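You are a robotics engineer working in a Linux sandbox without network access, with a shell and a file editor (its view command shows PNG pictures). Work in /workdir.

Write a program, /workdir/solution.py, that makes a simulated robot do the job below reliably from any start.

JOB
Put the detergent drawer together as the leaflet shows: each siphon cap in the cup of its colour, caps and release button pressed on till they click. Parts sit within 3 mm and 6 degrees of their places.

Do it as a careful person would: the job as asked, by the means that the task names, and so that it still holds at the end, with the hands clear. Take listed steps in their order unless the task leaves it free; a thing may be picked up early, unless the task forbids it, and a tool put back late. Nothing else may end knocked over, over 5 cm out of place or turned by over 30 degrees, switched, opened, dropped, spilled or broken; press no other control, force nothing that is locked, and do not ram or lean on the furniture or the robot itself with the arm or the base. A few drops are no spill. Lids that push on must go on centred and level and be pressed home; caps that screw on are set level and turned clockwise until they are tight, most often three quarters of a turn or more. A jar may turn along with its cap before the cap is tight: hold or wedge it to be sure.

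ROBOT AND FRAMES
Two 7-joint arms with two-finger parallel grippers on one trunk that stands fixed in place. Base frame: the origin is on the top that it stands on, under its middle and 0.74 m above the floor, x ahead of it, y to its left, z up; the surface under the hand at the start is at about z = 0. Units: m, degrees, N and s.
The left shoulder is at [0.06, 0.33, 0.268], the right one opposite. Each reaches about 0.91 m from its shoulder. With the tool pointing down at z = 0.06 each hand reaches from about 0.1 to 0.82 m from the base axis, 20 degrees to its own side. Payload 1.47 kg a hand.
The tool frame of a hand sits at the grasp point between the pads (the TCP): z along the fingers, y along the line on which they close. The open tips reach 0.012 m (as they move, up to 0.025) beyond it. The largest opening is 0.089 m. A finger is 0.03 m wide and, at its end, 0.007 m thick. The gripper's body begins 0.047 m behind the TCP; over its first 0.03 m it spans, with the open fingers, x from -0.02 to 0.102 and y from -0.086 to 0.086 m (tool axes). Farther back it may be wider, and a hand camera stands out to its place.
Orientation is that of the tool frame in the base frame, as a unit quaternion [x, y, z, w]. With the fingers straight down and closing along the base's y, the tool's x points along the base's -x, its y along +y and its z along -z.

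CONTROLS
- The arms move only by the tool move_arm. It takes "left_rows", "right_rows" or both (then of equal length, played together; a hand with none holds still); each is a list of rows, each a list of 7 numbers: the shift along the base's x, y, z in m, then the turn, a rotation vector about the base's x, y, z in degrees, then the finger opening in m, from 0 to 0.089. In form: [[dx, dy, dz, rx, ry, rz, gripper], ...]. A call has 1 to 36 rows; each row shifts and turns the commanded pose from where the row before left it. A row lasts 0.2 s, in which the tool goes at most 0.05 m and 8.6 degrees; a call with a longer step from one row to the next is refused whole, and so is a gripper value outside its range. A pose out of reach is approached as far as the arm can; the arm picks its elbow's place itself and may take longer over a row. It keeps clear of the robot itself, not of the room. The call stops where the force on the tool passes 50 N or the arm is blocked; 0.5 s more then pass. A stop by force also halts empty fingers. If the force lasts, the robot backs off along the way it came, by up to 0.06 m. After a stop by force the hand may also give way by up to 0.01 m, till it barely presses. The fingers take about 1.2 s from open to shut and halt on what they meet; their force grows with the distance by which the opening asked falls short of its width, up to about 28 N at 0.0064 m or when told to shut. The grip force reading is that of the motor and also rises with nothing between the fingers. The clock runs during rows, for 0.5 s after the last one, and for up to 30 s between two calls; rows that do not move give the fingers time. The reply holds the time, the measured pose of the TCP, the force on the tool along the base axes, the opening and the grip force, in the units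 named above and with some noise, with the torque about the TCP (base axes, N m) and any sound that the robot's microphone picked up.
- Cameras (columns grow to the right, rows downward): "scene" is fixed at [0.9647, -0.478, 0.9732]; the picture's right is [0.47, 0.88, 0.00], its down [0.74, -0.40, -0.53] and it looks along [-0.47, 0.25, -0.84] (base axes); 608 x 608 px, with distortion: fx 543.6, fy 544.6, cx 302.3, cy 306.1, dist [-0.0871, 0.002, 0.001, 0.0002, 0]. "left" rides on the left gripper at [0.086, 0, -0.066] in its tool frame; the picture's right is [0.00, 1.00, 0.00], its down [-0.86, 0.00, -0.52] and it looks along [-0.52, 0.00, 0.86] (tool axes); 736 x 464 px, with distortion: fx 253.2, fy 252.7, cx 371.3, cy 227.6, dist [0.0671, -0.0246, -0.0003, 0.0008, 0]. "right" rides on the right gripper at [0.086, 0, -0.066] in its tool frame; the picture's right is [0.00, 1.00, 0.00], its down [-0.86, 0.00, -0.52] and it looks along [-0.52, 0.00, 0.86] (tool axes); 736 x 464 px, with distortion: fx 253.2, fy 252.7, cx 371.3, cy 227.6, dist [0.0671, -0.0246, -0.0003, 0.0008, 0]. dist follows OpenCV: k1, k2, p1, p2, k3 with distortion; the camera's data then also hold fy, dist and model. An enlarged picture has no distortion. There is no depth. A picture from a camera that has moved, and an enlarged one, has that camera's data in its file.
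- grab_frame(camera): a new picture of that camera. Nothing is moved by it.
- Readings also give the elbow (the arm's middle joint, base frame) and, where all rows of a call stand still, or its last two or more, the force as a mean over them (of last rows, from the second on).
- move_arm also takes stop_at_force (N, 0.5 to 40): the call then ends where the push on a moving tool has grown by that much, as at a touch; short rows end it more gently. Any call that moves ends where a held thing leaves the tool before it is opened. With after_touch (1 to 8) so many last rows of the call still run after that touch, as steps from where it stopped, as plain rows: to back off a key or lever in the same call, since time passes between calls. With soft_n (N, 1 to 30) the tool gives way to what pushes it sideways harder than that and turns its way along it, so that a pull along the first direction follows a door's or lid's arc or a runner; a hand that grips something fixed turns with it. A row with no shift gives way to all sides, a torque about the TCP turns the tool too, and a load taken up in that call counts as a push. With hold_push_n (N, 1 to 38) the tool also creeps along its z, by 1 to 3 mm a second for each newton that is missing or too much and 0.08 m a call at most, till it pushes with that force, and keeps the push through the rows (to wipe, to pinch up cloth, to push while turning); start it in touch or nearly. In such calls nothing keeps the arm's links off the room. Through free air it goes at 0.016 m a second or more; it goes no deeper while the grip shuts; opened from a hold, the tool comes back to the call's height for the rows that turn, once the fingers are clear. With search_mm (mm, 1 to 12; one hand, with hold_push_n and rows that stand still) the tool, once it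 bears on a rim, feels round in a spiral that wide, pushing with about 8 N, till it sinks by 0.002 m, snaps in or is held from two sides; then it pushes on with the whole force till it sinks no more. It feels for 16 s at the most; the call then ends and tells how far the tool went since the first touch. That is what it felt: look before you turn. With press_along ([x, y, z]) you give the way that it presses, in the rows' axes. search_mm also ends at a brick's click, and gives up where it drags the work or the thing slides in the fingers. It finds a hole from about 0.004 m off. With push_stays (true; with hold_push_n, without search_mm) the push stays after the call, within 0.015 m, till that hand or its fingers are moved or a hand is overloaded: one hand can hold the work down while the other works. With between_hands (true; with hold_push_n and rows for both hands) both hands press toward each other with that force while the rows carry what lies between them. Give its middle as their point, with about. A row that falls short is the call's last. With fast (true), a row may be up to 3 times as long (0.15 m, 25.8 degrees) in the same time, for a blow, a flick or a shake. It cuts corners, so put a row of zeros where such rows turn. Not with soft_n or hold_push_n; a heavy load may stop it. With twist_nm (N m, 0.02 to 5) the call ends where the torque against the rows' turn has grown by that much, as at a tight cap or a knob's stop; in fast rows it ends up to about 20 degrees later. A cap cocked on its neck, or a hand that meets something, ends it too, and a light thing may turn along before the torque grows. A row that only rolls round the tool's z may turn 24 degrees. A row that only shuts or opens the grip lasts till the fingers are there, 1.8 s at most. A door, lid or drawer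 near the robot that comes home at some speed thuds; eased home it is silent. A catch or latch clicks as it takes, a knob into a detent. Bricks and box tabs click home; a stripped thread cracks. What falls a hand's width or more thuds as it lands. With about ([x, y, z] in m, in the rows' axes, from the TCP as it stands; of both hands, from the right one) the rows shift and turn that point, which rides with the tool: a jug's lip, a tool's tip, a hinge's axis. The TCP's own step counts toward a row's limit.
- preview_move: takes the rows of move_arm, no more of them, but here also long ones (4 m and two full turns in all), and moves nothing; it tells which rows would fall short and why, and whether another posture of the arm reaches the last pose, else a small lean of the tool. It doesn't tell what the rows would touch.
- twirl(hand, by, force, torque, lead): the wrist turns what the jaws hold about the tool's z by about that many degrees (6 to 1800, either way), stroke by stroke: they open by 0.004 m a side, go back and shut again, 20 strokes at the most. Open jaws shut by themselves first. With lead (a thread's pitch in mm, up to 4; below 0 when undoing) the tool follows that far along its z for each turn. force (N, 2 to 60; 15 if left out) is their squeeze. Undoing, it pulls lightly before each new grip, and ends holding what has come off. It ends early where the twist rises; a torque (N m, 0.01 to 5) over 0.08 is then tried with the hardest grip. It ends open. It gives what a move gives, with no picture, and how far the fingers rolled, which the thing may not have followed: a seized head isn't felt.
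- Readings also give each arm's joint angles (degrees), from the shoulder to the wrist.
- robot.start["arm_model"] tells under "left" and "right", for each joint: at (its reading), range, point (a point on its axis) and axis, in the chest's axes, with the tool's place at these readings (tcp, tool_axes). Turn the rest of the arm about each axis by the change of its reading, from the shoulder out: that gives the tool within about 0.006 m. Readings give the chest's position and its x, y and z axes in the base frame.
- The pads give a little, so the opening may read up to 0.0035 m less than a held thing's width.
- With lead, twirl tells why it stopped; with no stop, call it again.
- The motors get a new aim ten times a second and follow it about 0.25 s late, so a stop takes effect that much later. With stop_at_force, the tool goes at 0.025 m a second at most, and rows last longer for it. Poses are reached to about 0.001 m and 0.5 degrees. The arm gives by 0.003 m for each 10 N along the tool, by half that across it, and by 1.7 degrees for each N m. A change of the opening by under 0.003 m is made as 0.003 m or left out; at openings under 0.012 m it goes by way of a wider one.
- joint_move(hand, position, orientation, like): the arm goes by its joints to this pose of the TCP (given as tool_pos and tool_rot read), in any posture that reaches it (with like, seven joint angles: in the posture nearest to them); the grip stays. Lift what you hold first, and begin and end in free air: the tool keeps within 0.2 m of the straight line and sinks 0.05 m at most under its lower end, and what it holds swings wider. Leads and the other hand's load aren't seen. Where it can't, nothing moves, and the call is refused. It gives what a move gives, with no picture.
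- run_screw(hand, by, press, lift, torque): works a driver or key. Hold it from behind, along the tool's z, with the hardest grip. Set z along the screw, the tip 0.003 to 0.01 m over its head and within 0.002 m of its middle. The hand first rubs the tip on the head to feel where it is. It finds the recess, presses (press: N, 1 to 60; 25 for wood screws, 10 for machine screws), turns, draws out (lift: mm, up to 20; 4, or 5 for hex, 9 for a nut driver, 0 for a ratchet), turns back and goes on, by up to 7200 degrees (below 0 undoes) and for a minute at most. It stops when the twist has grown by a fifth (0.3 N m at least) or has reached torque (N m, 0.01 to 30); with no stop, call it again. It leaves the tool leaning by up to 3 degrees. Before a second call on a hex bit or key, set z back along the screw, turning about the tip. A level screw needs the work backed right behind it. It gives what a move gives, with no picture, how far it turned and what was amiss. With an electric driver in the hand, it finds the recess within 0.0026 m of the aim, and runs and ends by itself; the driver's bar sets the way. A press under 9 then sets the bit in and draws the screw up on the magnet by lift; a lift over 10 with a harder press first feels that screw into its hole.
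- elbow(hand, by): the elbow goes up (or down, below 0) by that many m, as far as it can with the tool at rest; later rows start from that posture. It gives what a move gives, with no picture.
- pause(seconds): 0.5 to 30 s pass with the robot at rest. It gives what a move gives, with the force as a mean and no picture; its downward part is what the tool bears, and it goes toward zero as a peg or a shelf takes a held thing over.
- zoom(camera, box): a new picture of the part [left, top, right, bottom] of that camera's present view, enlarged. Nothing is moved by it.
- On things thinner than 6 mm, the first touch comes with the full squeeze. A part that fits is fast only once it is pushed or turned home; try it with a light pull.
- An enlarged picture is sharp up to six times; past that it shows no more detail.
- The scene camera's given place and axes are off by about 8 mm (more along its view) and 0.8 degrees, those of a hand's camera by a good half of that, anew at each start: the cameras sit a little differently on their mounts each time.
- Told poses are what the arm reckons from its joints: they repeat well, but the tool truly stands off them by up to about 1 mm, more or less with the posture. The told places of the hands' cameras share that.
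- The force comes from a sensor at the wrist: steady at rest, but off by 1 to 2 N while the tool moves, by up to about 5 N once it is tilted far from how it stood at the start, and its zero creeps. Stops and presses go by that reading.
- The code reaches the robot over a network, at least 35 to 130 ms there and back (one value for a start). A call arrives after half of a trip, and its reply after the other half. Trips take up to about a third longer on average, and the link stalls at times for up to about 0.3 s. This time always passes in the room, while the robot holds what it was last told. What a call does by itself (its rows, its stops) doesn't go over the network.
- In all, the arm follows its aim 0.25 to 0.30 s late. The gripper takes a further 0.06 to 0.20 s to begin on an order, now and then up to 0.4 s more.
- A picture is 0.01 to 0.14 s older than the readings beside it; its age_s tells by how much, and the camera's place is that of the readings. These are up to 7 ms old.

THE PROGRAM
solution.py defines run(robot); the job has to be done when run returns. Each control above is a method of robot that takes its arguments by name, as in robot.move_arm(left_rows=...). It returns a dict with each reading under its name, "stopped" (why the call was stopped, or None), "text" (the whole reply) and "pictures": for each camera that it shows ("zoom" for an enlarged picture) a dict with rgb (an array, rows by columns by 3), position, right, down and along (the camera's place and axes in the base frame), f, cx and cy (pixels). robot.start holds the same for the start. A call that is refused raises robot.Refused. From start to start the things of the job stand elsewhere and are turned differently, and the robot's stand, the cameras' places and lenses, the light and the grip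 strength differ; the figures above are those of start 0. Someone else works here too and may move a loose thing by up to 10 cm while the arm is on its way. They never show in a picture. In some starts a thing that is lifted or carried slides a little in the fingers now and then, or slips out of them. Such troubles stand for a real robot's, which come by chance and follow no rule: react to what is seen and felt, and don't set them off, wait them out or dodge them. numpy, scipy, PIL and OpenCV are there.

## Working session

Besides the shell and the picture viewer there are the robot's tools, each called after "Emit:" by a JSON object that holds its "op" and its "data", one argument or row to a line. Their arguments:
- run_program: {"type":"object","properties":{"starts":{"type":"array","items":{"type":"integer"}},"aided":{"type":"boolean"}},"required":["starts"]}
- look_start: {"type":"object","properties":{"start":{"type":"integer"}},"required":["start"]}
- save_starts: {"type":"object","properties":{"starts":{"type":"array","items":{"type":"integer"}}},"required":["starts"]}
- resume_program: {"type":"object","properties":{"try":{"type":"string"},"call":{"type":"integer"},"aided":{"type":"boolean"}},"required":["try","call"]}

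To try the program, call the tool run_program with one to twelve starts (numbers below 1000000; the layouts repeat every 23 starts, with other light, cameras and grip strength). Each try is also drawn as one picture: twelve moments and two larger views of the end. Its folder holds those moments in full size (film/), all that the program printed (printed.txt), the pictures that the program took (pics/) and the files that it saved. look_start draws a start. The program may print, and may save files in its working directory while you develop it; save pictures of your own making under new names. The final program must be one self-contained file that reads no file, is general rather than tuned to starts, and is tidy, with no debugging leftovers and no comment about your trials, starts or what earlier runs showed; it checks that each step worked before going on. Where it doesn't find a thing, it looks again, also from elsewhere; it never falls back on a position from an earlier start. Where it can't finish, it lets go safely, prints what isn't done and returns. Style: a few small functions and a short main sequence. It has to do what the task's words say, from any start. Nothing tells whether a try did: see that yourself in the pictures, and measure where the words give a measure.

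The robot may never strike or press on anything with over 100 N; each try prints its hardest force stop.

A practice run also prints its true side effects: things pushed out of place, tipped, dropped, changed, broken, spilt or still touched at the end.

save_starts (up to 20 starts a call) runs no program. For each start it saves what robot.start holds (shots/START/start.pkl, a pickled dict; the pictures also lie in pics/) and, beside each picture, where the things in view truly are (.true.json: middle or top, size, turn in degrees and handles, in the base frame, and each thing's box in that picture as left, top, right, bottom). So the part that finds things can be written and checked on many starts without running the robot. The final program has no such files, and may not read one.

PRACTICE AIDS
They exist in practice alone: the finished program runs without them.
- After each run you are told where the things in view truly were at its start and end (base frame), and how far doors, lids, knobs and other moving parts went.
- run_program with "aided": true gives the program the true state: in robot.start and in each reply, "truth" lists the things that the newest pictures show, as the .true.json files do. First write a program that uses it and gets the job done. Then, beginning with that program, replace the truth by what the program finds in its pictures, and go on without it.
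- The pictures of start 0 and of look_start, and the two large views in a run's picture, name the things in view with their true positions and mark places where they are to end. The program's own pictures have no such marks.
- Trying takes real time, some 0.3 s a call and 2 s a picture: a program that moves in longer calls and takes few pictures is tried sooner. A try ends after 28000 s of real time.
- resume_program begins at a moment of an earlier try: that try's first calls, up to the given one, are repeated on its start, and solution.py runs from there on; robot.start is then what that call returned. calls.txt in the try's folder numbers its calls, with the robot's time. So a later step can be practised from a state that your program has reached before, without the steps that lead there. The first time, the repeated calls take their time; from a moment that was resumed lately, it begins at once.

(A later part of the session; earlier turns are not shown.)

```bash
cd /workdir; W=200 tmp/lg 052_start333 295 385 | grep -v "FACE\|IDENTIFY\| fit \| rec " | cut -c1-200 | head -120; cat src/b_robot.py
```

```text
[296 483 1420] mv r n1 d[0. 0. 9.5] o89.0 -> p [229.2 -311.1 133.9] F [-0.1 -0.7 0.] w88.8 g0.0 
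[297 490 1438] joint_move r dq0.4 q[-29 -40 48 158 11 87 111] -> p [196. -319.3 145.1] F [0.1 -0.6 0.1] w88.8 g0.1 
[298 490 1438] joint_move REFUSED it found no way there; nothing moved [-45. -54. 65. 161. 19. 91. 131.]
[299 491 1440] joint_move r dq1.0 q[-38 -47 57 159 15 89 121] -> p [184.9 -330.7 141.9] F [0.4 -0.8 0.1] w88.8 g0.0 
[300 491 1440] joint_move REFUSED it found no way there; nothing moved [-45. -54. 65. 161. 19. 91. 131.]
[301 492 1442] joint_move r dq1.1 q[-41 -50 61 160 16 90 126] -> p [177.8 -338.3 139.3] F [-0.4 -0.9 0.1] w88.8 g0.1 
[302 492 1443] joint_move REFUSED it found no way there; nothing moved [-45. -54. 65. 161. 19. 91. 131.]
[303 493 1445] joint_move r dq1.0 q[-44 -53 63 160 18 91 128] -> p [174.5 -341.8 137.7] F [-0.1 -0.7 0.2] w88.8 g0.0 
[304 495 1447] joint_move r dq0.5 q[-30 -40 48 158 10 87 111] -> p [197.9 -319.2 145.2] F [0. -0.8 0.5] w88.8 g0.1 
[305 495 1448] joint_move REFUSED it found no way there; nothing moved [-45. -54. 65. 161. 19. 91. 131.]
[306 496 1450] joint_move r dq0.5 q[-38 -48 57 160 15 89 121] -> p [185.2 -331.1 142.4] F [-0.3 -0.6 0.2] w88.8 g0.0 
[307 496 1450] joint_move REFUSED it found no way there; nothing moved [-45. -54. 65. 161. 19. 91. 131.]
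[308 497 1452] joint_move r dq1.1 q[-41 -50 60 160 16 90 126] -> p [178.1 -338.3 139.] F [-0.2 -0.9 0.3] w88.8 g0.1 
[309 497 1453] joint_move REFUSED it found no way there; nothing moved [-45. -54. 65. 161. 19. 91. 131.]
[310 497 1453] joint_move REFUSED it found no way there; nothing moved [-43. -52. 63. 161. 17. 91. 129.]
[311 498 1455] joint_move r dq0.8 q[-42 -50 61 160 16 90 128] -> p [177. -339.8 139.1] F [0. -0.6 0.3] w88.8 g0.1 
[312 499 1457] joint_move r dq0.3 q[-30 -40 48 158 10 87 111] -> p [199.4 -319.1 145.6] F [-0.3 -0.3 0.3] w88.8 g0.1 
[312 499 1457] PRINT button: no way there
[312 499 1457] RECOVER
[312 499 1457] PICK_UP
[312 499 1457] APPROACH
[313 505 1471] mv r n1 d[0. 0. 0.] o26.0 -> p [199.6 -319.3 145.3] F [-0.2 -0.7 0.] w25.9 g0.0 
[314 507 1474] joint_move r dq0.6 q[-31 -38 50 162 7 87 146] -> p [170.1 -344.9 135.6] F [-0.1 -0.7 0.1] w25.9 g0.1 
[314 507 1475] LOOK button
[316 509 1482] joint_move r dq0.7 q[0 -26 18 157 -2 84 108] -> p [206.7 -313.5 143.8] F [0. -0.8 0.1] w25.9 g0.1 
[317 511 1486] joint_move r dq1.3 q[32 -15 -14 153 -11 82 70] -> p [228.8 -311.3 124.7] F [-0.1 -0.6 0.] w25.9 g0.2 
[318 513 1490] mv r n1 d[0. 0. 0.] o89.0 -> p [228.7 -311.3 124.6] F [-0.2 -0.7 0.1] w88.8 g0.0 
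[320 514 1495] mv r n1 d[0. 0. 9.3] o89.0 -> p [228. -311.3 134.2] F [0.2 -0.5 0.] w88.8 g0.0 
[321 516 1498] joint_move r dq0.6 q[0 -28 18 157 -2 85 108] -> p [206.3 -314. 148.5] F [-0.3 -0.9 0.1] w88.8 g0.0 
[322 516 1498] joint_move REFUSED it found no way there; nothing moved [-31. -38. 50. 162. 7. 87. 146.]
[323 517 1501] joint_move r dq0.9 q[-16 -32 34 159 2 86 127] -> p [192.6 -326.2 145.1] F [0.1 -0.8 0.] w88.8 g0.0 
[324 517 1501] joint_move REFUSED it found no way there; nothing moved [-31. -38. 50. 162. 7. 87. 146.]
[325 518 1503] joint_move r dq0.5 q[-24 -35 42 160 4 87 137] -> p [183.4 -333.9 141.1] F [-0.3 -0.5 0.2] w88.8 g0.1 
[326 518 1504] joint_move REFUSED it found no way there; nothing moved [-31. -38. 50. 162. 7. 87. 146.]
[327 520 1506] joint_move r dq0.6 q[-27 -36 46 160 6 87 142] -> p [178.8 -338.9 138.7] F [-0.1 -0.6 0.4] w88.8 g0.0 
[328 521 1509] joint_move r dq0.8 q[1 -26 16 156 -2 85 106] -> p [209.6 -313.1 148.] F [-0.5 -0.7 0.1] w88.8 g0.1 
[329 521 1509] joint_move REFUSED it found no way there; nothing moved [-31. -38. 50. 162. 7. 87. 146.]
[330 523 1512] joint_move r dq0.3 q[-15 -32 33 159 2 86 126] -> p [194.1 -324.9 145.1] F [-0.2 -1.2 0.1] w88.8 g0.1 
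[331 523 1512] joint_move REFUSED it found no way there; nothing moved [-31. -38. 50. 162. 7. 87. 146.]
[332 524 1514] joint_move r dq0.9 q[-24 -34 42 160 4 86 136] -> p [184.5 -334.1 140.8] F [-0.3 -0.8 0.5] w88.8 g0.0 
[333 524 1515] joint_move REFUSED it found no way there; nothing moved [-31. -38. 50. 162. 7. 87. 146.]
[334 525 1516] joint_move r dq0.8 q[-28 -35 46 160 5 87 142] -> p [179.3 -339.2 138.2] F [-0.3 -0.9 0.1] w88.8 g0.1 
[335 526 1519] joint_move r dq0.5 q[1 -26 17 156 -2 85 105] -> p [211.7 -312.4 147.7] F [-0.2 -0.8 0.] w88.8 g0.1 
[335 526 1519] PRINT button: no way there
[335 526 1519] RECOVER
[335 526 1519] PICK_UP
[335 526 1519] APPROACH
[336 532 1535] mv r n1 d[0. 0. 0.] o34.0 -> p [211.6 -312.4 147.7] F [-0.3 -0.8 0.1] w34.1 g0.1 
[337 535 1540] joint_move r dq0.5 q[-26 -28 -14 163 9 87 18] -> p [170.4 -350.3 135.3] F [0.9 1.2 -1.] w34.1 g0.0 
[337 535 1541] LOOK button
[339 535 1544] preview d fall short: row 3, 4, 5, 6, 7, 8, 9, 10 (row 3: the arm would meet the robot's body; short by 0.004 m and 0.0 degrees; another posture of the arm reaches the last pose)
[340 540 1556] mv r n1 d[0. 0. 0.] o34.0 -> p [170.6 -350.3 135.4] F [1. 1.2 -1.1] w34.1 g0.1 
[341 543 1561] joint_move r dq1.1 q[0 -50 -43 162 -9 92 -48] -> p [167.8 -370.7 163.2] F [0.7 1.1 -0.9] w34.1 g0.1 
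[342 545 1565] joint_move r dq1.9 q[28 -72 -73 161 -27 97 -114] -> p [170.3 -350.9 135.9] F [1. 1.1 -0.9] w34.1 g0.1 
[342 545 1565] LOOK button
[344 545 1569] preview d fall short: row 3, 4, 5, 6, 7, 8, 9, 10 (row 3: the arm would meet the robot's body; short by 0.005 m and 0.0 degrees; another posture of the arm reaches the last pose)
[345 551 1582] mv r n1 d[0. 0. 0.] o34.0 -> p [170.2 -350.8 135.8] F [0.8 1.2 -1.1] w34.1 g0.0 
[346 553 1586] joint_move r dq1.1 q[0 -35 -41 163 -1 86 -149] -> p [170.4 -350.5 135.8] F [0.4 1. -1.] w34.1 g0.1 
[346 553 1586] LOOK button
[348 553 1589] preview would fall short: row 4, 5, 6, 7, 8, 9, 10 (row 4: the arm would meet the robot's body; short by 0.01 m and 0.0 degrees; another posture of the arm reaches the last pose)
[349 559 1605] joint_move r dq0.9 q[23 -56 -67 161 -19 90 -127] -> p [174.6 -356.9 135.3] F [1. 1. -1.1] w34.1 g0.0 
[349 559 1605] LOOK button
[351 559 1608] preview ould fall short: row 4, 5, 6, 7, 8, 9, 10 (row 4: the arm would meet the robot's body; short by 0.007 m and 0.0 degrees; another posture of the arm reaches the last pose)
[352 567 1624] mv r n1 d[0. 0. 0.] o26.0 -> p [174.5 -356.8 135.3] F [1.1 0.7 -1.3] w25.9 g0.0 
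[353 569 1628] joint_move r dq0.6 q[0 -55 -22 161 -6 90 -41] -> p [198.3 -365. 191.9] F [0.2 0.4 -0.8] w25.9 g0.0 
[354 572 1633] joint_move r dq0.6 q[-22 -54 21 161 6 90 45] -> p [199.2 -348.8 190.3] F [-0.1 -0.8 -0.1] w25.9 g0.1 
[355 574 1637] joint_move r dq1.4 q[-45 -53 65 161 18 91 132] -> p [169.5 -345.3 134.8] F [-0.2 -0.8 0.3] w25.9 g0.0 
[355 574 1637] LOOK button
[357 578 1644] joint_move r dq0.6 q[0 -15 18 153 -5 81 63] -> p [230. -311.5 124.3] F [-0.2 -1.3 0.2] w25.9 g0.1 
[358 580 1648] mv r n1 d[0. 0. 0.] o89.0 -> p [229.9 -311.5 124.3] F [-0.2 -0.8 0.3] w88.8 g0.2 
[360 581 1651] mv r n1 d[0. 0. 9.5] o89.0 -> p [229.4 -311.5 134.] F [0. -0.8 -0.1] w88.8 g0.1 
[361 588 1666] joint_move r dq0.8 q[-28 -39 46 155 12 89 107] -> p [210.7 -300.6 161.2] F [-0.1 -0.6 0.] w88.8 g0.0 
[362 588 1666] joint_move REFUSED it found no way there; nothing moved [-45. -54. 65. 161. 19. 91. 131.]
[363 589 1668] joint_move r dq0.8 q[-37 -47 56 158 15 90 119] -> p [192.3 -320.5 148.2] F [0.1 -0.7 0.2] w88.8 g0.0 
[364 589 1668] joint_move REFUSED it found no way there; nothing moved [-45. -54. 65. 161. 19. 91. 131.]
[365 590 1670] joint_move r dq1.2 q[-41 -49 60 159 16 90 126] -> p [181.6 -333. 141.2] F [-0.4 -0.8 0.1] w88.8 g0.2 
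[366 590 1670] joint_move REFUSED it found no way there; nothing moved [-45. -54. 65. 161. 19. 91. 131.]
[367 591 1672] joint_move r dq0.9 q[-44 -52 63 160 18 91 128] -> p [176.6 -339.1 138.4] F [-0.4 -0.8 0.] w88.8 g0.1 
[368 592 1675] joint_move r dq0.9 q[-28 -38 45 154 11 89 107] -> p [212.1 -301. 161.4] F [-0.4 -0.4 0.1] w88.8 g0.1 
[369 592 1675] joint_move REFUSED it found no way there; nothing moved [-45. -54. 65. 161. 19. 91. 131.]
[370 594 1677] joint_move r dq1.1 q[-36 -45 54 158 14 90 120] -> p [193.1 -320.3 148.8] F [-0.4 -0.5 0.1] w88.8 g0.0 
[371 594 1677] joint_move REFUSED it found no way there; nothing moved [-45. -54. 65. 161. 19. 91. 131.]
[372 595 1679] joint_move r dq1.1 q[-40 -49 59 159 16 90 126] -> p [182.1 -331.9 142.1] F [-0.1 -0.9 0.2] w88.8 g0.1 
[373 595 1679] joint_move REFUSED it found no way there; nothing moved [-45. -54. 65. 161. 19. 91. 131.]
[374 596 1680] joint_move r dq1.1 q[-42 -50 61 160 16 90 129] -> p [176.6 -338.9 139.1] F [0. -0.9 0.6] w88.8 g0.1 
[375 597 1683] joint_move r dq0.8 q[-27 -38 44 154 11 89 108] -> p [213.6 -300.5 161.8] F [-0.3 -0.8 0.6] w88.8 g0.1 
[375 597 1683] PRINT button: no way there
[375 597 1683] RECOVER
[375 597 1683] PICK_UP
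[375 597 1683] APPROACH
[376 604 1697] mv r n1 d[0. 0. 0.] o34.0 -> p [213.6 -301.5 161.3] F [-0.3 -0.6 0.1] w34.1 g0.0 
[377 606 1702] joint_move r dq1.2 q[-48 -44 12 168 16 85 11] -> p [179.4 -363.1 135.6] F [0.4 0.7 -0.8] w34.1 g0.0 
[377 606 1702] LOOK button
[379 610 1710] joint_move r dq0.6 q[-14 -45 -6 170 0 74 -63] -> p [201.4 -366.3 122.5] F [0.2 0.3 -0.3] w34.1 g0.1 
[380 612 1713] mv r n1 d[0. 0. 0.] o89.0 -> p [201.1 -366.2 122.8] F [0.1 0.2 -0.6] w88.8 g0.1 
[382 615 1719] joint_move r dq1.8 q[-48 -44 12 168 17 85 11] -> p [179.6 -362.1 135.1] F [0.4 0.8 -0.8] w88.8 g0.0 
[383 615 1720] preview d would fall short: row 5, 6, 7, 8, 9, 10 (row 5: the arm would meet the robot's body; short by 0.011 m and 0.0 degrees; another posture of the arm reaches the last pose)
[384 622 1735] mv r n1 d[0. 0. 0.] o34.0 -> p [179.4 -362. 135.1] F [0.4 0.8 -1.1] w33.6 g0.1 
[385 623 1737] joint_move r dq0.3 q[-36 -27 -4 163 12 88 14] -> p [170.4 -350.6 135.4] F [0.8 1.5 -0.8] w33.6 g0.1 
[385 623 1738] LOOK button


# ---------------------------------------------------------------- the robot's shape

JOINT_OFFSETS = np.array([[0, 0, 0], [0, 0, 0], [0, 0, 293], [52.5, 0, 0], [-77.5, 0, 342.5], [0, 0, 0], [-76, 0, 97]])
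JOINT_LOW = np.array([-172, -113, -172, 0, -172, -92, -172])
JOINT_HIGH = np.array([172, 115, 172, 177, 172, 175, 172])
SEEDS = [[swing, -10, -swing, 60, 0, 70, 0] for swing in (0, -35, 35, -70, 70)] + \
        [[s * swing, -30, -s * swing, 140, s * (190 - swing), -65, 0] for swing in (45, 75) for s in (-1, 1)]
FLANGE = pose(150 * Z, 180 * Z)
CAMERA = pose([86.3, 0, -65.9], -31.13 * Y) @ pose(turn=90 * Z)
DOWN = pose(turn=180 * Y)
LEANS = np.vstack([pose()[None], *[spins(60) @ pose(turn=lean * X) @ inv(spins(60)) for lean in (20, 40)]])
HEADROOM = 90
# The right arm stretched upward, from its shoulder: link, radius and the points along the link's middle.
LINKS = [(0, 63, [(0, 0, -300)]), (0, 47, [(0, 0, -268), (0, 0, -120)]), (1, 47, [(0, 0, -100), (0, -15, 0)]),
         (2, 45, [(0, 20, 0), (0, 70, 0), (0, 70, 105), (0, 0, 110), (0, 0, 190)]),
         (3, 45, [(0, 0, 190), (52, 15, 293)]),
         (4, 43, [(52, 0, 293), (52, -60, 293), (-15, -45, 370), (-25, 0, 390), (-25, 0, 480)]),
         (5, 38, [(-25, 0, 480), (-25, -65, 570), (-25, -65, 635)]),
         (6, 40, [(-25, -40, 635), (-25, 0, 635), (-101, 0, 635), (-101, 0, 720)]), (6, 38, [(-55, 0, 660)])]
MAST = [(50, [(0, 0, 0), (0, 0, 40)]), (30, [(-85, 0, 80), (60, 0, 85)]), (26, [(0, 0, 90), (-230, 0, 900)])]
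HAND = as_boxes([(-20, 30, -52, 52, -155, -47), (-38, 38, -38, 38, -190, -135), (-57, -20, -20, 20, -120, -82),
                 (30, 92, -15, 15, -112, -66), (92, 109, -15, 15, -100, -82)])


def beads(radius, path):
    """Balls along a path, as rows of (x, y, z, radius)."""
    path = np.array(path, float)
    points = [np.linspace(a, b, int(norm(b - a) // 45) + 1, endpoint=False) for a, b in zip(path, path[1:])]
    return [[*point, radius] for point in np.vstack([*points, path[-1]])]


MAST_BALLS = np.array([ball for radius, path in MAST for ball in beads(radius, path)])


def fingertip(opening):
    """How far the fingers reach beyond the tool's point."""
    return np.sqrt(55 ** 2 - (opening / 2 - 8.5) ** 2) - 29.7


def hand_boxes(least, most):
    """The room that the hand takes up, in the tool's frame, while it opens from least to most."""
    near, far = least / 2, most / 2
    tip = fingertip(np.clip(17, least, most))
    finger = [(16, near + .6, far + 7, tip - 42, tip), (8, near + 1, far + 14, tip - 42, tip - 8),
              (13, near + 1, far + 24, tip - 60, tip - 34), (13, near + 10, far + 38, tip - 75, tip - 48),
              (13, near + 20, far + 50, tip - 85, tip - 58)]
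    fingers = as_boxes([(-x, x, s * a, s * b, low, high) for x, a, b, low, high in finger for s in (-1, 1)])
    return np.vstack([fingers, HAND])


class Skeleton:
    """The kinematics of one arm; all methods take many postures at once."""

    def __init__(self, side):
        mirror = -1 if side == 'left' else 1
        self.base = np.array([60, -330 * mirror, 0])
        self.signs = np.array([mirror, 1, mirror, 1, mirror, 1, mirror])
        rows = np.array([[link, *ball] for link, radius, path in LINKS for ball in beads(radius, path)])
        self.link, self.radii = rows[:, 0].astype(int), rows[:, 4]
        self.middles = (rows[:, 1:4] - np.cumsum([0 * Z, *JOINT_OFFSETS], 0)[self.link]) * [1, mirror, 1]

    def frames(self, q):
        """The frames of the shoulder, the seven links and the tool."""
        q = np.radians(np.atleast_2d(q)) * self.signs
        cos, sin = np.cos(q)[..., None], np.sin(q)[..., None]
        F = np.empty((len(q), 9, 4, 4))
        F[:, 0] = np.eye(4)
        F[:, 0, :3, 3] = self.base + 268 * Z
        for k in range(7):
            A, B = F[:, k], F[:, k + 1]
            i, j = (2, 0) if k % 2 else (0, 1)
            B[:] = A
            B[:, :3, 3] += A[:, :3, :3] @ JOINT_OFFSETS[k]
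            B[..., i] = A[..., i] * cos[:, k] + A[..., j] * sin[:, k]
            B[..., j] = A[..., j] * cos[:, k] - A[..., i] * sin[:, k]
        F[:, 8] = F[:, 7] @ FLANGE
        return F

    def balls(self, F):
        return carry(F[:, self.link], self.middles[:, None])[:, :, 0]

    def solve(self, T, q, rounds):
        """Postures near q for the tool poses T, and whether they get there within the joints' ranges."""
        for _ in range(rounds):
            F = self.frames(q)
            axes = np.stack([F[:, k + 1, :3, 2 - k % 2] for k in range(7)], 1) * self.signs[:, None]
            J = np.concatenate([np.cross(axes, F[:, 8:, :3, 3] - F[:, 1:8, :3, 3]), 300 * axes], 2)
            shift, turn = difference(F[:, 8], T)
            error = np.c_[shift, 300 * np.radians(turn)]
            step = np.degrees(J @ np.linalg.solve(J.swapaxes(1, 2) @ J + 100 * np.eye(6), error[..., None]))[..., 0]
            q = q + step / np.maximum(1, abs(step).max(1, keepdims=True) / 30)
            q[:, :6] = np.clip(q[:, :6], JOINT_LOW[:6], JOINT_HIGH[:6])
        return q, norm(error) < 3

    def postures(self, T, now):
        """Several postures, with the elbow swung and the wrist turned over, for each tool pose."""
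        out = T[:, :3, 3] - self.base
        bearing = np.degrees(np.arctan2(out[:, 1], out[:, 0])) * self.signs[0]
        q = np.array([now, *SEEDS]) + np.zeros((len(T), 1, 1))
        q[:, 1:, 0] += bearing[:, None]
        q, T = q.reshape(-1, 7), np.repeat(T, q.shape[1], 0)
        R = self.frames(q)[:, 8, :3, :3].swapaxes(1, 2) @ T[:, :3, :3]
        q[:, 6] += np.degrees(np.arctan2(R[:, 1, 0] - R[:, 0, 1], R[:, 0, 0] + R[:, 1, 1])) * self.signs[6]
        q, reached = self.solve(T, q, 14)
        q[:, 6] = (q[:, 6] + 180) % 360 - 180
        return q, reached


class Arm(Skeleton):
    """One arm of the robot. T is its tool's pose; load is the part in its fingers, and grip that part's pose there."""

    def __init__(self, robot, side):
        super().__init__(side)
        self.robot, self.side = robot, side
        self.bias, self.mount, self.cast = np.zeros(3), np.eye(4), np.zeros(2)
        self.opening, self.load, self.grip, self.held = 89, None, None, 0
        self.other, self.room, self.barred = None, [], []
        lens = robot.start['pictures'][side]
        self.lens = lens['f'], np.array([lens['cx'], lens['cy']]), np.array(lens['rgb'].shape[1::-1])
        self.read(robot.start)
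        ahead = carry(inv(self.T @ CAMERA), 1000 * np.array(lens['position']))[0] @ CAMERA[2, :3]
        self.camera = CAMERA @ pose(max(0, ahead) / CAMERA[2, 2] * Z)

    def read(self, reply):
        self.told = 1000 * np.array(reply[f'{self.side}_tool_pos'])
        self.T = pose(self.told + self.bias, np.degrees(Rotation.from_quat(reply[f'{self.side}_tool_rot']).as_rotvec()))
        self.q = np.array(reply[f'{self.side}_joint angles'])
        self.width = 1000 * reply[f'{self.side}_gripper_width']
        text = reply.get('text', '')
        self.stopped = reply.get('stopped') or ('out of reach' if 'out of reach' in text else None)
        self.clicked = 'click' in text or 'snap' in text
        if self.load:
            self.load.T = self.T @ self.grip
            if self.width < self.held / 2:
                self.load.known, self.load.astray, self.load = False, True, None
                raise Setback('it has slipped out of the fingers')

    def rows(self, shift, turn, count):
        row = np.r_[shift / count / 1000, turn / count, self.opening / 1000]
        return {f'{self.side}_rows': [row.tolist()] * count}

    def move(self, target, speed=150, **options):
        """Moves the tool straight to a pose, at a speed in mm a second. Tells whether it went without a stop."""
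        shift, turn = difference(self.T, target)
        count = int(max(norm(shift) / speed * 5, norm(turn) / 7)) + 1
        calls = (count + 35) // 36
        for _ in range(calls):
            self.read(self.robot.move_arm(**self.rows(shift / calls, turn / calls, -(-count // calls)), **options))
            if self.stopped:
                break
        return not self.stopped

    def can_dip(self, target):
        """Whether the robot itself agrees to a straight move to a pose and back."""
        shift, turn = difference(self.T, target)
        (key, there), = self.rows(shift, turn, 10).items()
        return 'fall short' not in self.robot.preview_move(**{key: there + self.rows(-shift, -turn, 10)[key]})['text']

    def wiggle(self, size, push):
        """Bears down lightly while the tool circles sideways and rocks about the vertical."""
        phase = np.arange(13) * np.pi / 3
        swell = size * np.minimum(1, 3 * np.sin(phase / 4))
        path = swell[:, None] * np.c_[np.cos(phase), np.sin(phase), np.zeros((13, 3)), .5 * np.sin(1.5 * phase)]
        rows = np.array([[*step[:3] / 1000, *step[3:], self.opening / 1000] for step in np.diff(path, axis=0)])
        self.read(self.robot.move_arm(**{f'{self.side}_rows': rows.tolist()}, hold_push_n=push, press_along=[0, 0, -1]))

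    def open_to(self, opening):
        self.opening = min(89, opening)
        self.move(self.T)

    def boxes(self):
        """The room that the hand and its load take up."""
        hand = hand_boxes(self.width, self.width)
        return np.vstack([hand, bounds(carry(self.grip, corners(self.load.outer)))]) if self.load else hand

    def solids(self, margin):
        """The arm as convex solids, to be left out of pictures."""
        ball = 1.2 * unit(np.vstack([CORNERS, np.eye(3), -np.eye(3)]))
        hand = hand_boxes(self.width, self.width) + [0 * Z, [margin] * 3]
        return [middle + (radius + 6) * ball for *middle, radius in [*self.own_balls(), *MAST_BALLS]] + \
               [carry(self.T, corners(box[None])) for box in hand]

    def own_balls(self):
        return np.c_[self.balls(self.frames(self.q))[0], self.radii]

    def fixed_balls(self):
        """The mast, and the other arm with a berth round its moving links."""
        hand = np.c_[carry(self.other.T, np.array([[0, 0, -30], [40, 0, -100]])), [120, 105]]
        return np.vstack([MAST_BALLS, self.other.own_balls() + np.outer(self.link > 1, [0, 0, 0, 28]), hand])

    def gaps(self, q, boxes):
        """How much more than their safe distances the arm and the hand keep: from the robot, then from the room."""
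        F, fixed = self.frames(q), self.fixed_balls()
        tool, balls, radii, link = F[:, 8], self.balls(F), self.radii, self.link
        moving = balls[:, link > 1], radii[link > 1]

        def between(these, their_radii, those, those_radii):
            squares = (these ** 2).sum(-1)[..., None] + (those ** 2).sum(-1)[..., None, :]
            squares -= 2 * these @ those.swapaxes(-1, -2)
            return (np.sqrt(abs(squares)) - their_radii[:, None] - those_radii).min((1, 2))

        near_hand = np.concatenate([balls[:, link < 4], np.broadcast_to(fixed[:, :3], (len(F), len(fixed), 3))], 1)
        gaps = [between(*moving, fixed[:, :3], fixed[:, 3]) - 22,
                between(balls[:, link > 4], radii[link > 4], balls[:, link < 3], radii[link < 3]) - 8,
                ball_gap(carry(inv(tool), near_hand), np.r_[radii[link < 4], fixed[:, 3]], boxes) - 16,
                (moving[0][..., 2] - moving[1]).min(1) - 70]
        for T, solid in self.room:
            gaps += [ball_gap(carry(inv(T), moving[0]), moving[1], solid) - 20,
                     box_gap(boxes, inv(T) @ tool, solid) - 6]
        return np.array(gaps)

    def clearance(self, q, boxes):
        return self.gaps(q, boxes).min(0)

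    def reach(self, T, boxes, rise=0):
        """For each tool pose: the best posture, at least rise higher, to come straight down from; and its cost."""
        rise = np.maximum(rise, HEADROOM - lowest(T, boxes))
        tops, reached = self.postures(raised(T, rise), self.q)
        each = len(tops) // len(T)
        way = abs(tops - self.q)
        cost = way.max(1) / 250 + (way[:, 4] / 130) ** 2 + (tops[:, 2] / 120) ** 2 + 6 * (tops[:, 5] < 0)
        cost = np.where(reached, cost + self.barred_cost(tops), np.inf)
        q = tops.copy()
        for share in (1, .66, .33, 0) if rise.any() else (1,):
            live = np.flatnonzero(np.isfinite(cost))
            if len(live):
                q[live], reached = self.solve(raised(T, rise * share)[live // each], q[live], 1 if share == 1 else 3)
                slack = np.minimum(q[live] - JOINT_LOW, JOINT_HIGH - q[live]).min(1)
                slack = np.minimum(slack, abs(q[live, 5]) - 10)
                gap = self.clearance(q[live], boxes)
                strain = .4 * np.exp(-abs(slack) / 6) + .5 * np.exp(-abs(gap) / 15)
                strain += (abs(q - tops)[live].max(1) / 70) ** 2
                cost[live] += np.where(reached & (slack > 2) & (gap > 0), strain, np.inf)
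        best = cost.reshape(-1, each).argmin(1) + each * np.arange(len(T))
        return tops[best], cost[best]

    def shortfall(self, starts, ends, steps):
        """By how much each straight way through the joints comes too near to something, or too low or high."""
        boxes = self.boxes()
        shares = np.linspace(0, 1, steps + 1)[1:, None, None]
        q = (starts + shares * (ends - starts)).reshape(-1, 7)
        height = lowest(self.frames(q)[:, 8], boxes)
        first, last = self.gaps(np.vstack([self.q, ends[-1]]), boxes).T
        least = np.minimum(first, last.clip(0, 18 * (np.arange(len(last)) > 3))) - 2
        gaps = [*self.gaps(q, boxes) - least[:, None], height - HEADROOM + 15, 600 - height]
        return -np.min(gaps, 0).reshape(steps, -1).min(0, initial=0)

    def route(self, goal):
        """Postures that lead to the goal round all obstacles, or none."""
        def legs(rows):
            vias = np.clip(rows.reshape(-1, 2, 7), JOINT_LOW + 5, JOINT_HIGH - 5)
            ways = np.concatenate([np.tile(self.q, (len(vias), 1, 1)), vias, np.tile(goal, (len(vias), 1, 1))], 1)
            return ways[:, :-1].reshape(-1, 7), ways[:, 1:].reshape(-1, 7)

        def score(rows, stage):
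            starts, ends = legs(rows)
            return -(norm(ends - starts) + 10 * self.shortfall(starts, ends, 4 + 2 * stage)).reshape(-1, 3).sum(1)

        if not self.shortfall(self.q, goal[None], 40)[0]:
            return [goal]
        for spread in (10, 20, 30, 45):
            first = np.linspace(self.q, goal, 4)[1:3].ravel()
            first = first + chance.normal(size=(200, 14)) * spread * chance.uniform(.2, 1.5, (200, 1))
            starts, ends = legs(anneal(score, first, [np.eye(14) * spread * k for k in (.7, .5, .35, .25, .15)], 80))
            if self.shortfall(starts, ends, 30).max() < 3:
                skips = self.shortfall(starts[:2], ends[1:], 40)
                return list(np.delete(ends, skips.argmin(), 0) if skips.min() == 0 else ends)
        return []

    def stride(self, goal):
        """Goes some way through the joints toward a posture. Tells whether it is there, and whether the robot balked.

        The joints that twist the arm take short strides, as the robot may choose another posture after a long one.
        """
        longest, balked = 1 / np.ceil(abs(goal - self.q)[[2, 4, 5]].max() / 50 + .01), False
        for share in longest / 2 ** np.arange(4):
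            way = np.linspace(self.q, self.q + share * (goal - self.q), 9)
            tools = self.frames(way)[:, 8]
            places = tools[:, :3, 3]
            bulge = norm(places - np.linspace(places[0], places[-1], 9)).max()
            if bulge < 130 and places[:, 2].min() > places[[0, -1], 2].min() - 30:
                try:
                    self.read(self.robot.joint_move(
                        hand=self.side, position=((places[-1] - self.bias) / 1000).tolist(), like=way[-1].tolist(),
                        orientation=Rotation.from_matrix(tools[-1, :3, :3]).as_quat().tolist()))
                    break
                except self.robot.Refused:
                    balked |= share == 1
        else:
            self.move(tools[-1])
        if self.stopped == 'out of reach':
            return False, True
        if self.stopped:
            raise Setback(self.stopped)
        strayed = abs(self.q - way[-1]).max() > 25
        return share == 1 and not (strayed and self.clearance(self.q, self.boxes())[0] < 0), balked or strayed

    def follow(self, goal):
        """Goes straight through the joints to a posture, or backs off where the robot balks. True if it got there."""
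        start, balks = self.q, 0
        for _ in range(12):
            there, balked = (True, False) if abs(goal - self.q).max() < 1.5 else self.stride(goal)
            balks += balked
            if there or balks > 2 or self.shortfall(self.q, goal[None], 20)[0] > 7:
                break
        if balks > 2 and not there and not self.shortfall(self.q, start[None], 20)[0]:
            self.stride(start)
        return there

    def bar(self, posture):
        """Shuns a posture from now on."""
        self.barred.append(self.balls(self.frames(posture)))

    def barred_cost(self, q):
        return sum(6 * (norm(self.balls(self.frames(q)) - balls).max(1) < 80) for balls in self.barred)

    def rise(self):
        """Lifts the hand and its load over all loose things: straight up, or else slanting away from the arm's foot."""
        for slant in (0, 15, 30, 50):
            height = HEADROOM - lowest(self.T, self.boxes())
            away = slant * unit((self.T[:3, 3] - self.base) * [1, 1, 0])
            if height < 4 or self.move(pose(away) @ raised(self.T, height), 70):
                return
            if self.stopped != 'out of reach':
                break
        raise Setback(self.stopped)

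    def spread_fingers(self):
        """Opens the empty fingers out of the camera's way, if they have the room."""
        if not self.load and self.width < 80 and self.clearance(self.q, hand_boxes(89, 89))[0] > -3:
            self.open_to(89)

    def withdraw(self):
        self.rise()
        self.spread_fingers()

    def travel(self, goal):
        """Goes to a posture. One to which there is no way is shunned from then on."""
        self.rise()
        for _ in range(2):
            way = self.route(goal)
            if way and all(self.follow(posture) for posture in way):
                return time.sleep(.3)
        self.bar(goal)
        raise NoWay('no way there')

    def travel_to_best(self, postures, cost):
        """Goes to the cheapest of the postures to which there is a way."""
        for _ in range(3 if np.isfinite(cost.min()) else 0):
            with contextlib.suppress(NoWay):
                return self.travel(postures[cost.argmin()])
            cost = cost + self.barred_cost(postures)
        raise NoWay('no way there')
```

```bash
cd /workdir; cat src/tail.py | sed -n 1,142p; grep -n "leaflet" runs/052_start341/log.txt | cut -c1-220; grep -n "LIKE" runs/052_start341/log.txt | cut -c1-200
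```

```text
# ================================================================ DEV
import pickle, sys, os, traceback, re
np.set_printoptions(precision=1, suppress=True, linewidth=220)
_LOG = open('log.txt', 'w'); _S = dict(call=0, clock=0, pic=0, truth={}, views={}, fits=[], bench=None)
_T0 = time.time()
def log(*a): _print(f"[{_S['call']:4d} {_S['clock']:5.0f} {time.time() - _T0:4.0f}]", *a, file=_LOG, flush=True)
_print = print
def print(*a):
    log('PRINT', *a); _S['n'] = _S.get('n', 0) + 1
    if _S['n'] < 9 or 'not done' in str(a[0]): _print(f"[{_S['call']}]", *[str(x)[:70] for x in a])
_NAMES = {'detergent drawer':'drawer','drawer divider':'divider','liquid flap':'flap','softener cup':'blue cup','bleach cup':'green cup','cup cover':'cover','drawer front':'front','blue siphon cap':'blue cap','green siphon cap':'green cap','release button':'button','leaflet':'leaflet','slotted block':'block'}
class _Proxy:
    def __init__(s, r): s.r, s.start, s.Refused = r, r.start, r.Refused
    def __getattr__(s, name):
        def call(**k):
            _S['call'] += 1
            try: out = getattr(s.r, name)(**k)
            except s.Refused as e:
                log(name, 'REFUSED', e, np.round(k.get('like', 0))); raise
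            _S['clock'] = out.get('clock', _S['clock'])
            if name in ('zoom', 'grab_frame'):
                _S['pic'] += 1
                _S['truth'] = {}
                tr = out.get('truth') or []
                for t in (tr.get('things', []) if isinstance(tr, dict) else tr): _S['truth'][_NAMES.get(t['name'], t['name'])] = t
                log(' zoom', k['camera'], 'pic', _S['pic'], np.round(k['box']).astype(int))
            elif name == 'preview_move':
                if 'every row' not in out['text']: log(' preview', out['text'][-170:])
            else:
                h = k.get('hand') or ('left' if 'left_rows' in k else 'right')
                what = ''
                if name == 'move_arm':
                    rows = np.array(k[h + '_rows']); what = f"n{len(rows)} d{rows[:, :3].sum(0) * 1000} r{rows[:, 3:6].sum(0)} o{rows[-1, 6] * 1000:.1f} " + ' '.join(f'{a}={b}' for a, b in k.items() if 'rows' not in a)
                else: what = f"dq{abs(np.array(out[h + '_joint angles']) - k['like']).max():.1f} q{np.round(out[h + '_joint angles']).astype(int)}" + (f" LIKE{np.round(k['like'])}" if abs(np.array(out[h + '_joint angles']) - k['like']).max() > 10 else '') if 'like' in k else str(k)
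                extra = [l for l in out['text'].split('\n') if l.strip() and 'joints allow' not in l and not re.match(r'\s*(clock|left_|right_|chest)', l)]
                log(' ' + name, h[0], what, '-> p', np.array(out[h + '_tool_pos']) * 1000, 'F', np.array(out[h + '_wrist_force']), f"w{out[h + '_gripper_width'] * 1000:.1f} g{out[h + '_grip_force']}", ' / '.join(extra)[:330])
            return out
        return call
_vinit = View.__init__
def _v(s, picture, *a):
    _vinit(s, picture, *a); s.n = _S['pic']; s.call = _S['call']; s.truth = _S['truth']
View.__init__ = _v
_fit = fit
def _keep(view):
    if view.n not in _S['views']: _S['views'][view.n] = dict(T=view.T, told=view.told, f=view.focal, mid=view.middle, cast=view.cast, clear=np.packbits(view.clear), size=view.size, call=view.call, truth=view.truth)
def fit(views, thing, T, spread, others=(), axes=np.eye(3)):
    out = _fit(views, thing, T, spread, others, axes)
    for view in views:
        _keep(view)
        _S['fits'].append(dict(pic=view.n, name=thing.name, T0=T, spread=spread, axes=axes, others={o.name: o.T for o in others}, own=thing.T, riders=[r.name for r in thing.riders], out=tuple(out), rec=_S.get('rec')))
    if not _S.get('rec'): _say('fit', view, thing, out, T)
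    return out
_une = unearth
def unearth(views, part, spot, others):
    _S['rec'] = True; t0 = time.process_time(); [_keep(v) for v in views]
    dig = dict(pics=[v.n for v in views], name=part.name, spot=spot, others={o.name: o.T for o in others}, riders=[r.name for r in _S['drawer'].riders]); _S.setdefault('digs', []).append(dig)
    try: out = _une(views, part, spot, others)
    finally: _S['rec'] = False
    dig['out'] = tuple(out)
    _say(f'UNEARTH {[v.n for v in views]} cpu{time.process_time() - t0:.0f}', next((v for v in views if part.name in v.truth), views[0]), part, out)
    return out
_DROPS = eval(open('/workdir/tmp/drops.txt').read()) if os.path.exists('/workdir/tmp/drops.txt') else None
def _maybe_drop(arm, phase):
    if not _DROPS or not arm.load: return
    if 'plan' not in _S:
        rng = _S['rng'] = np.random.default_rng(int(os.getcwd().split('start')[-1]) + _DROPS['seed'])
        _S['plan'] = {n: rng.choice(_DROPS['phases']) for n in _DROPS['parts'] if rng.random() < _DROPS['p']}; log('PLAN', _S['plan'])
    if _S['plan'].get(arm.load.name) not in phase: return
    what = _S['plan'].pop(arm.load.name); log('DROP', arm.load.name, what)
    if what in ('aside', 'way'): arm.move(pose(_S['rng'].normal(size=3) * [20, 20, 0] + 10 * Z) @ arm.T)
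    load, arm.load = arm.load, None; keep = arm.opening; arm.open_to(arm.width + 8); arm.load = load; arm.open_to(keep)
    log('DROP did not fall')
def _mess(bench, part, up):
    pl = Planner(bench, part); pl.dare(); log('MESS', part.name, up)
    wanted = [k for k, s in enumerate(pl.stands) if (s.last @ part.twins)[:, 2, :3].dot(up).max() > .97]
    goal = np.array([pl.stands[k].down_cost for k in wanted]); pl.seating_cost = lambda: goal.min(0)
    for _ in range(5):
        try:
            if not (part.known or bench.arm.load): bench.find_stray(part) if part.astray else bench.find([part])
            if not bench.arm.load: pick_up(bench, pl)
            n = pl.held(); final = pl.direct[n] < pl.onward[n] + .5
            if final: pl.next_stand[n] = wanted[goal[:, n].argmin()]
            set_down(bench, pl)
            if final: break
        except Setback as e: log('mess setback', e); recover(bench.arm)
    part.known, part.astray = False, True; log('MESSED')
_fp = fit_part
def fit_part(bench, part):
    if _DROPS and part.name in _DROPS.get('mess', {}):
        ups = _DROPS['mess'][part.name]; _mess(bench, part, np.array(ups[int(os.getcwd().split('start')[-1]) % len(ups)]))
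    try: _fp(bench, part)
    except Setback as e:
        if not _DROPS: raise
        print('not done:', e); put_away(bench.arm)
_lu = line_up
def line_up(bench, part, height):
    _maybe_drop(bench.arm, ('over', 'aside')); out = _lu(bench, part, height); _maybe_drop(bench.arm, ('mouth',)); return out
_pu = pick_up
def pick_up(bench, planner):
    _pu(bench, planner); out = planner.held(); g = planner.grasps; log('  grasp w', g.width[out], 'cost', g.cost[out].round(1), 'onward', planner.onward[out].round(1), 'lean', np.degrees(np.arccos(min(1, -bench.arm.T[2, 2]))).round()); _maybe_drop(bench.arm, ('lift', 'way')); return out
def _say(tag, view, thing, out, T=None):
    t = view.truth.get(thing.name); s = ''
    if T is not None: d = difference(T, out.T); s += f' d{thing.centre(out.T) - thing.centre(T)} r{d[1]}'
    if t: s += f" ERR{thing.centre(out.T) - 1000 * np.array(t['centre'])} yaw{t['yaw']} tilt{t['tilt']}"
    log(f'   {tag} {thing.name} q{out.quality:.2f} e{out.evidence:.0f} c{thing.centre(out.T)} yaw{np.degrees(np.arctan2(out.T[1, 0], out.T[0, 0])):.1f} z{np.round(out.T[:3, 2], 2).tolist()}' + s)
_rec = recognise
def recognise(views, thing, *a):
    _S['rec'] = True; view = views[-1]
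    try: out = _rec(views, thing, *a)
    finally: _S['rec'] = False
    if out: _say('rec', view, thing, out[0]); log('      rivals', [(round(float(f.evidence)), round(float(thing.apart(f.T, out[0].T)))) for f in out[1:6] if np.isfinite(f.evidence)])
    else: log('   rec', thing.name, 'nothing')
    return out
def _wrap(owner, name):
    f = owner[name] if isinstance(owner, dict) else getattr(owner, name)
    def g(*a, **k):
        log(name.upper(), *[x.name if isinstance(x, Thing) else [t.name for t in x] if isinstance(x, list) and x and isinstance(x[0], Thing) else np.round(x, 1) for x in a if isinstance(x, (Thing, int, float)) or isinstance(x, np.ndarray) and x.size <= 3 or isinstance(x, list) and x and isinstance(x[0], Thing)])
        if name == 'fit_part':
            b = a[0]; _S['drawer'] = b.drawer; r = b.robot; ov = b.overview; b.robot = b.arm.robot = b.idle.robot = None; b.overview = []
            pickle.dump(dict(bench=_state(b), part=a[1].name), open(f"state_{_S['call']}.pkl", 'wb')); b.robot = b.arm.robot = b.idle.robot = r; b.overview = ov
        out = f(*a, **k)
        if name == 'calibrate': log('  mount', *[np.round(v, 2).tolist() for v in difference(np.eye(4), a[0].arm.mount)], a[0].drawer.T[:3, 3])
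        if name in ('look_at_seat', 'press', 'insert'): log('  ->', out, *([round(a[1].apart(a[1].T, a[1].home()), 1), carry(inv(a[1].home()), a[1].centre())[0] - a[1].middle] if name != 'press' else []))
        if name == 'fence': log('  ->', a[0].leaflet[:3, 3], np.degrees(np.arctan2(a[0].leaflet[1, 0], a[0].leaflet[0, 0])))
        return out
    owner.__setitem__(name, g) if isinstance(owner, dict) else setattr(owner, name, g)
def _state(b):
    simple = lambda o: {k: v for k, v in vars(o).items() if k in ('T', 'known', 'astray', 'bias', 'camera', 'mount', 'cast', 'opening', 'room', 'lens', 'leaflet', 'table', 'spread', 'scene_box')}
    return dict(side=b.arm.side, bench=simple(b), arm=simple(b.arm), idle=simple(b.idle), things={t.name: (simple(t), [r.name for r in t.riders]) for t in b.things})
for _n in ('survey', 'park', 'calibrate', 'identify', 'look_round', 'look', 'face', 'fence', 'measure_leaflet', 'rummage'):
    if hasattr(Bench, _n): _wrap(Bench, _n)
for _n in ('approach', 'pick_up', 'set_down', 'line_up', 'insert', 'lower', 'press', 'look_at_seat', 'fit_part', 'recover', 'fetch', 'draw_out', 'push'):
    if _n in globals(): _wrap(globals(), _n)
_run = run
def run(robot):
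    try:
        if os.path.exists('/workdir/tmp/resume.py'): exec(open('/workdir/tmp/resume.py').read(), globals()); _resume(_Proxy(robot))
        else: _run(_Proxy(robot))
    except Exception: log(traceback.format_exc()); _print(traceback.format_exc()[-600:])
    finally: pickle.dump(dict(views=_S['views'], fits=_S['fits'], digs=_S.get('digs', [])), open('fits.pkl', 'wb')); _print('clock', _S['clock'], 'calls', _S['call'], 'pics', _S['pic'], 'cpu', round(time.process_time()), 'wall', round(time.time() - _T0))
53:[  24    41  126]    fit leaflet q1.00 e512 c[494.3  40.4 131.6] yaw-133.8 z[0.36, -0.35, 0.86] d[12.1  6.5  0. ] r[0.3 0.  0.8] ERR[-10.7  16.4  -1.4] yaw-134.0 tilt0
253:[  97   158  468]  joint_move l dq12.2 q[ 64  -5  12 106   1  79 -15] LIKE[ 77.  -5.  -0. 105.  -0.  79. -13.] -> p [ 165.4 -111.3  329. ] F [ 0.3 -0.1 -0.5] w88.7 g0.0 
619:[ 253   414 1201]  joint_move l dq16.3 q[ 73   3   7 128   9  62  29] LIKE[ 89.   3.  -9. 128.  10.  62.  28.] -> p [100.6 -64.4 134.4] F [ 0.5  0.  -0.4] w88.7 g0.0 
720:[ 308   536 1565]  joint_move l dq27.0 q[ 35   2 -25 138 -51  62 134] LIKE[  8.   2.   2. 138. -52.  62. 134.] -> p [449.7 409.4 134.6] F [0.  0.4 0.2] w88.3 g0.2 
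1065:[ 461   784 2219]  joint_move l dq59.5 q[ 10  13   0 105   1  61  63] LIKE[ 38. -19.  -0. 148.   0.  50.   4.] -> p [585.2 226.4 201.7] F [-0.1 -6.5  0.3] w0.0 g20.8 heard: thud / stopped (left h
```

```bash
cd /workdir; python3 tmp/show.py 052_start341 31,38 m; ls runs/052_start341/pics | head -80 | tr '\n' ' '; cat tmp/show.py
```

```text
000_left.json 000_left.png 000_right.json 000_right.png 000_scene.json 000_scene.png 002_zoom.json 002_zoom.png 003_zoom.json 003_zoom.png 005_zoom.json 005_zoom.png 006_zoom.json 006_zoom.png 009_zoom.json 009_zoom.png 010_zoom.json 010_zoom.png 011_zoom.json 011_zoom.png 016_zoom.json 016_zoom.png 019_zoom.json 019_zoom.png 021_zoom.json 021_zoom.png 024_zoom.json 024_zoom.png 027_zoom.json 027_zoom.png 029_zoom.json 029_zoom.png 032_zoom.json 032_zoom.png 035_zoom.json 035_zoom.png 037_zoom.json 037_zoom.png 038_zoom.json 038_zoom.png 041_zoom.json 041_zoom.png 044_zoom.json 044_zoom.png 047_zoom.json 047_zoom.png 049_zoom.json 049_zoom.png 053_zoom.json 053_zoom.png 057_zoom.json 057_zoom.png 060_zoom.json 060_zoom.png 065_zoom.json 065_zoom.png 067_zoom.json 067_zoom.png 069_zoom.json 069_zoom.png 071_zoom.json 071_zoom.png 072_zoom.json 072_zoom.png 080_zoom.json 080_zoom.png 084_zoom.json 084_zoom.png 085_zoom.json 085_zoom.png 088_zoom.json 088_zoom.png 089_zoom.json 089_zoom.png 091_zoom.json 091_zoom.png 094_zoom.json 094_zoom.png 095_zoom.json 095_zoom.png # show.py RUN pic[,pic...] : fits of these pictures, drawn over them
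from common import *
def load(run):
    d=sorted(glob.glob(f'runs/{run}*'))[0];return d,pickle.load(open(d+'/fits.pkl','rb'))
def get_view(d,F,n):
    v=F['views'][n];files=sorted(glob.glob(d+'/pics/*_zoom.png'),key=lambda f:int(f.split('/')[-1].split('_')[0]));rgb=cv2.imread(files[n-1])[...,::-1]
    T=v['told'];view=View(dict(position=T[:3,3]/1000,right=T[:3,0],down=T[:3,1],along=T[:3,2],f=v['f'],cx=v['mid'][0],cy=v['mid'][1],rgb=rgb),inv(T)@v['T'],v['cast'])
    view.clear=np.unpackbits(v['clear'])[:rgb.shape[0]*rgb.shape[1]].reshape(rgb.shape[:2])>0;view.raw=rgb;view.truth=v['truth'];return view
def context(f,P):
    for n,T in f['others'].items(): P[n].T=T
    t=P[f['name']];t.T=f['own'];t.riders=[P[r] for r in f['riders']];return t,[P[n] for n in f['others']]
if __name__=='__main__':
    d,F=load(sys.argv[1]);P=allparts();ims=[]
    for n in map(int,sys.argv[2].split(',')):
        if n not in F['views']: ims.append(cv2.imread(sorted(glob.glob(d+'/pics/*_zoom.png'),key=lambda f:int(f.split('/')[-1].split('_')[0]))[n-1])[...,::-1]);continue
        v=get_view(d,F,n);im=np.ascontiguousarray(v.raw.copy());best={}
        if len(sys.argv)>3: im[~v.clear]=im[~v.clear]//2+np.array([40,0,40],'u1')
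        for f in F['fits']:
            if f['pic']==n and f['name'] in P and (f['name'] not in best or f['out'][2]>best[f['name']]['out'][2]): best[f['name']]=f
        for k,(name,f) in enumerate(best.items()):
            t,o=context(f,P);overlay(v,t,f['out'][0],im,[(255,0,255),(255,255,0),(0,255,255)][k%3],o);cv2.putText(im,f"{n} {name} {f['out'][1]:.2f}",(5,20+20*k),0,.6,(255,255,0),2)
        ims.append(im)
    ims=[cv2.resize(np.ascontiguousarray(i),(736,464)) for i in ims]+[np.zeros((464,736,3),'u1')]*(len(ims)%2 if len(ims)>1 else 0)
    cv2.imwrite('tmp/v.png',(np.vstack([np.hstack(ims[k:k+2]) for k in range(0,len(ims),2)]))[...,::-1])
```

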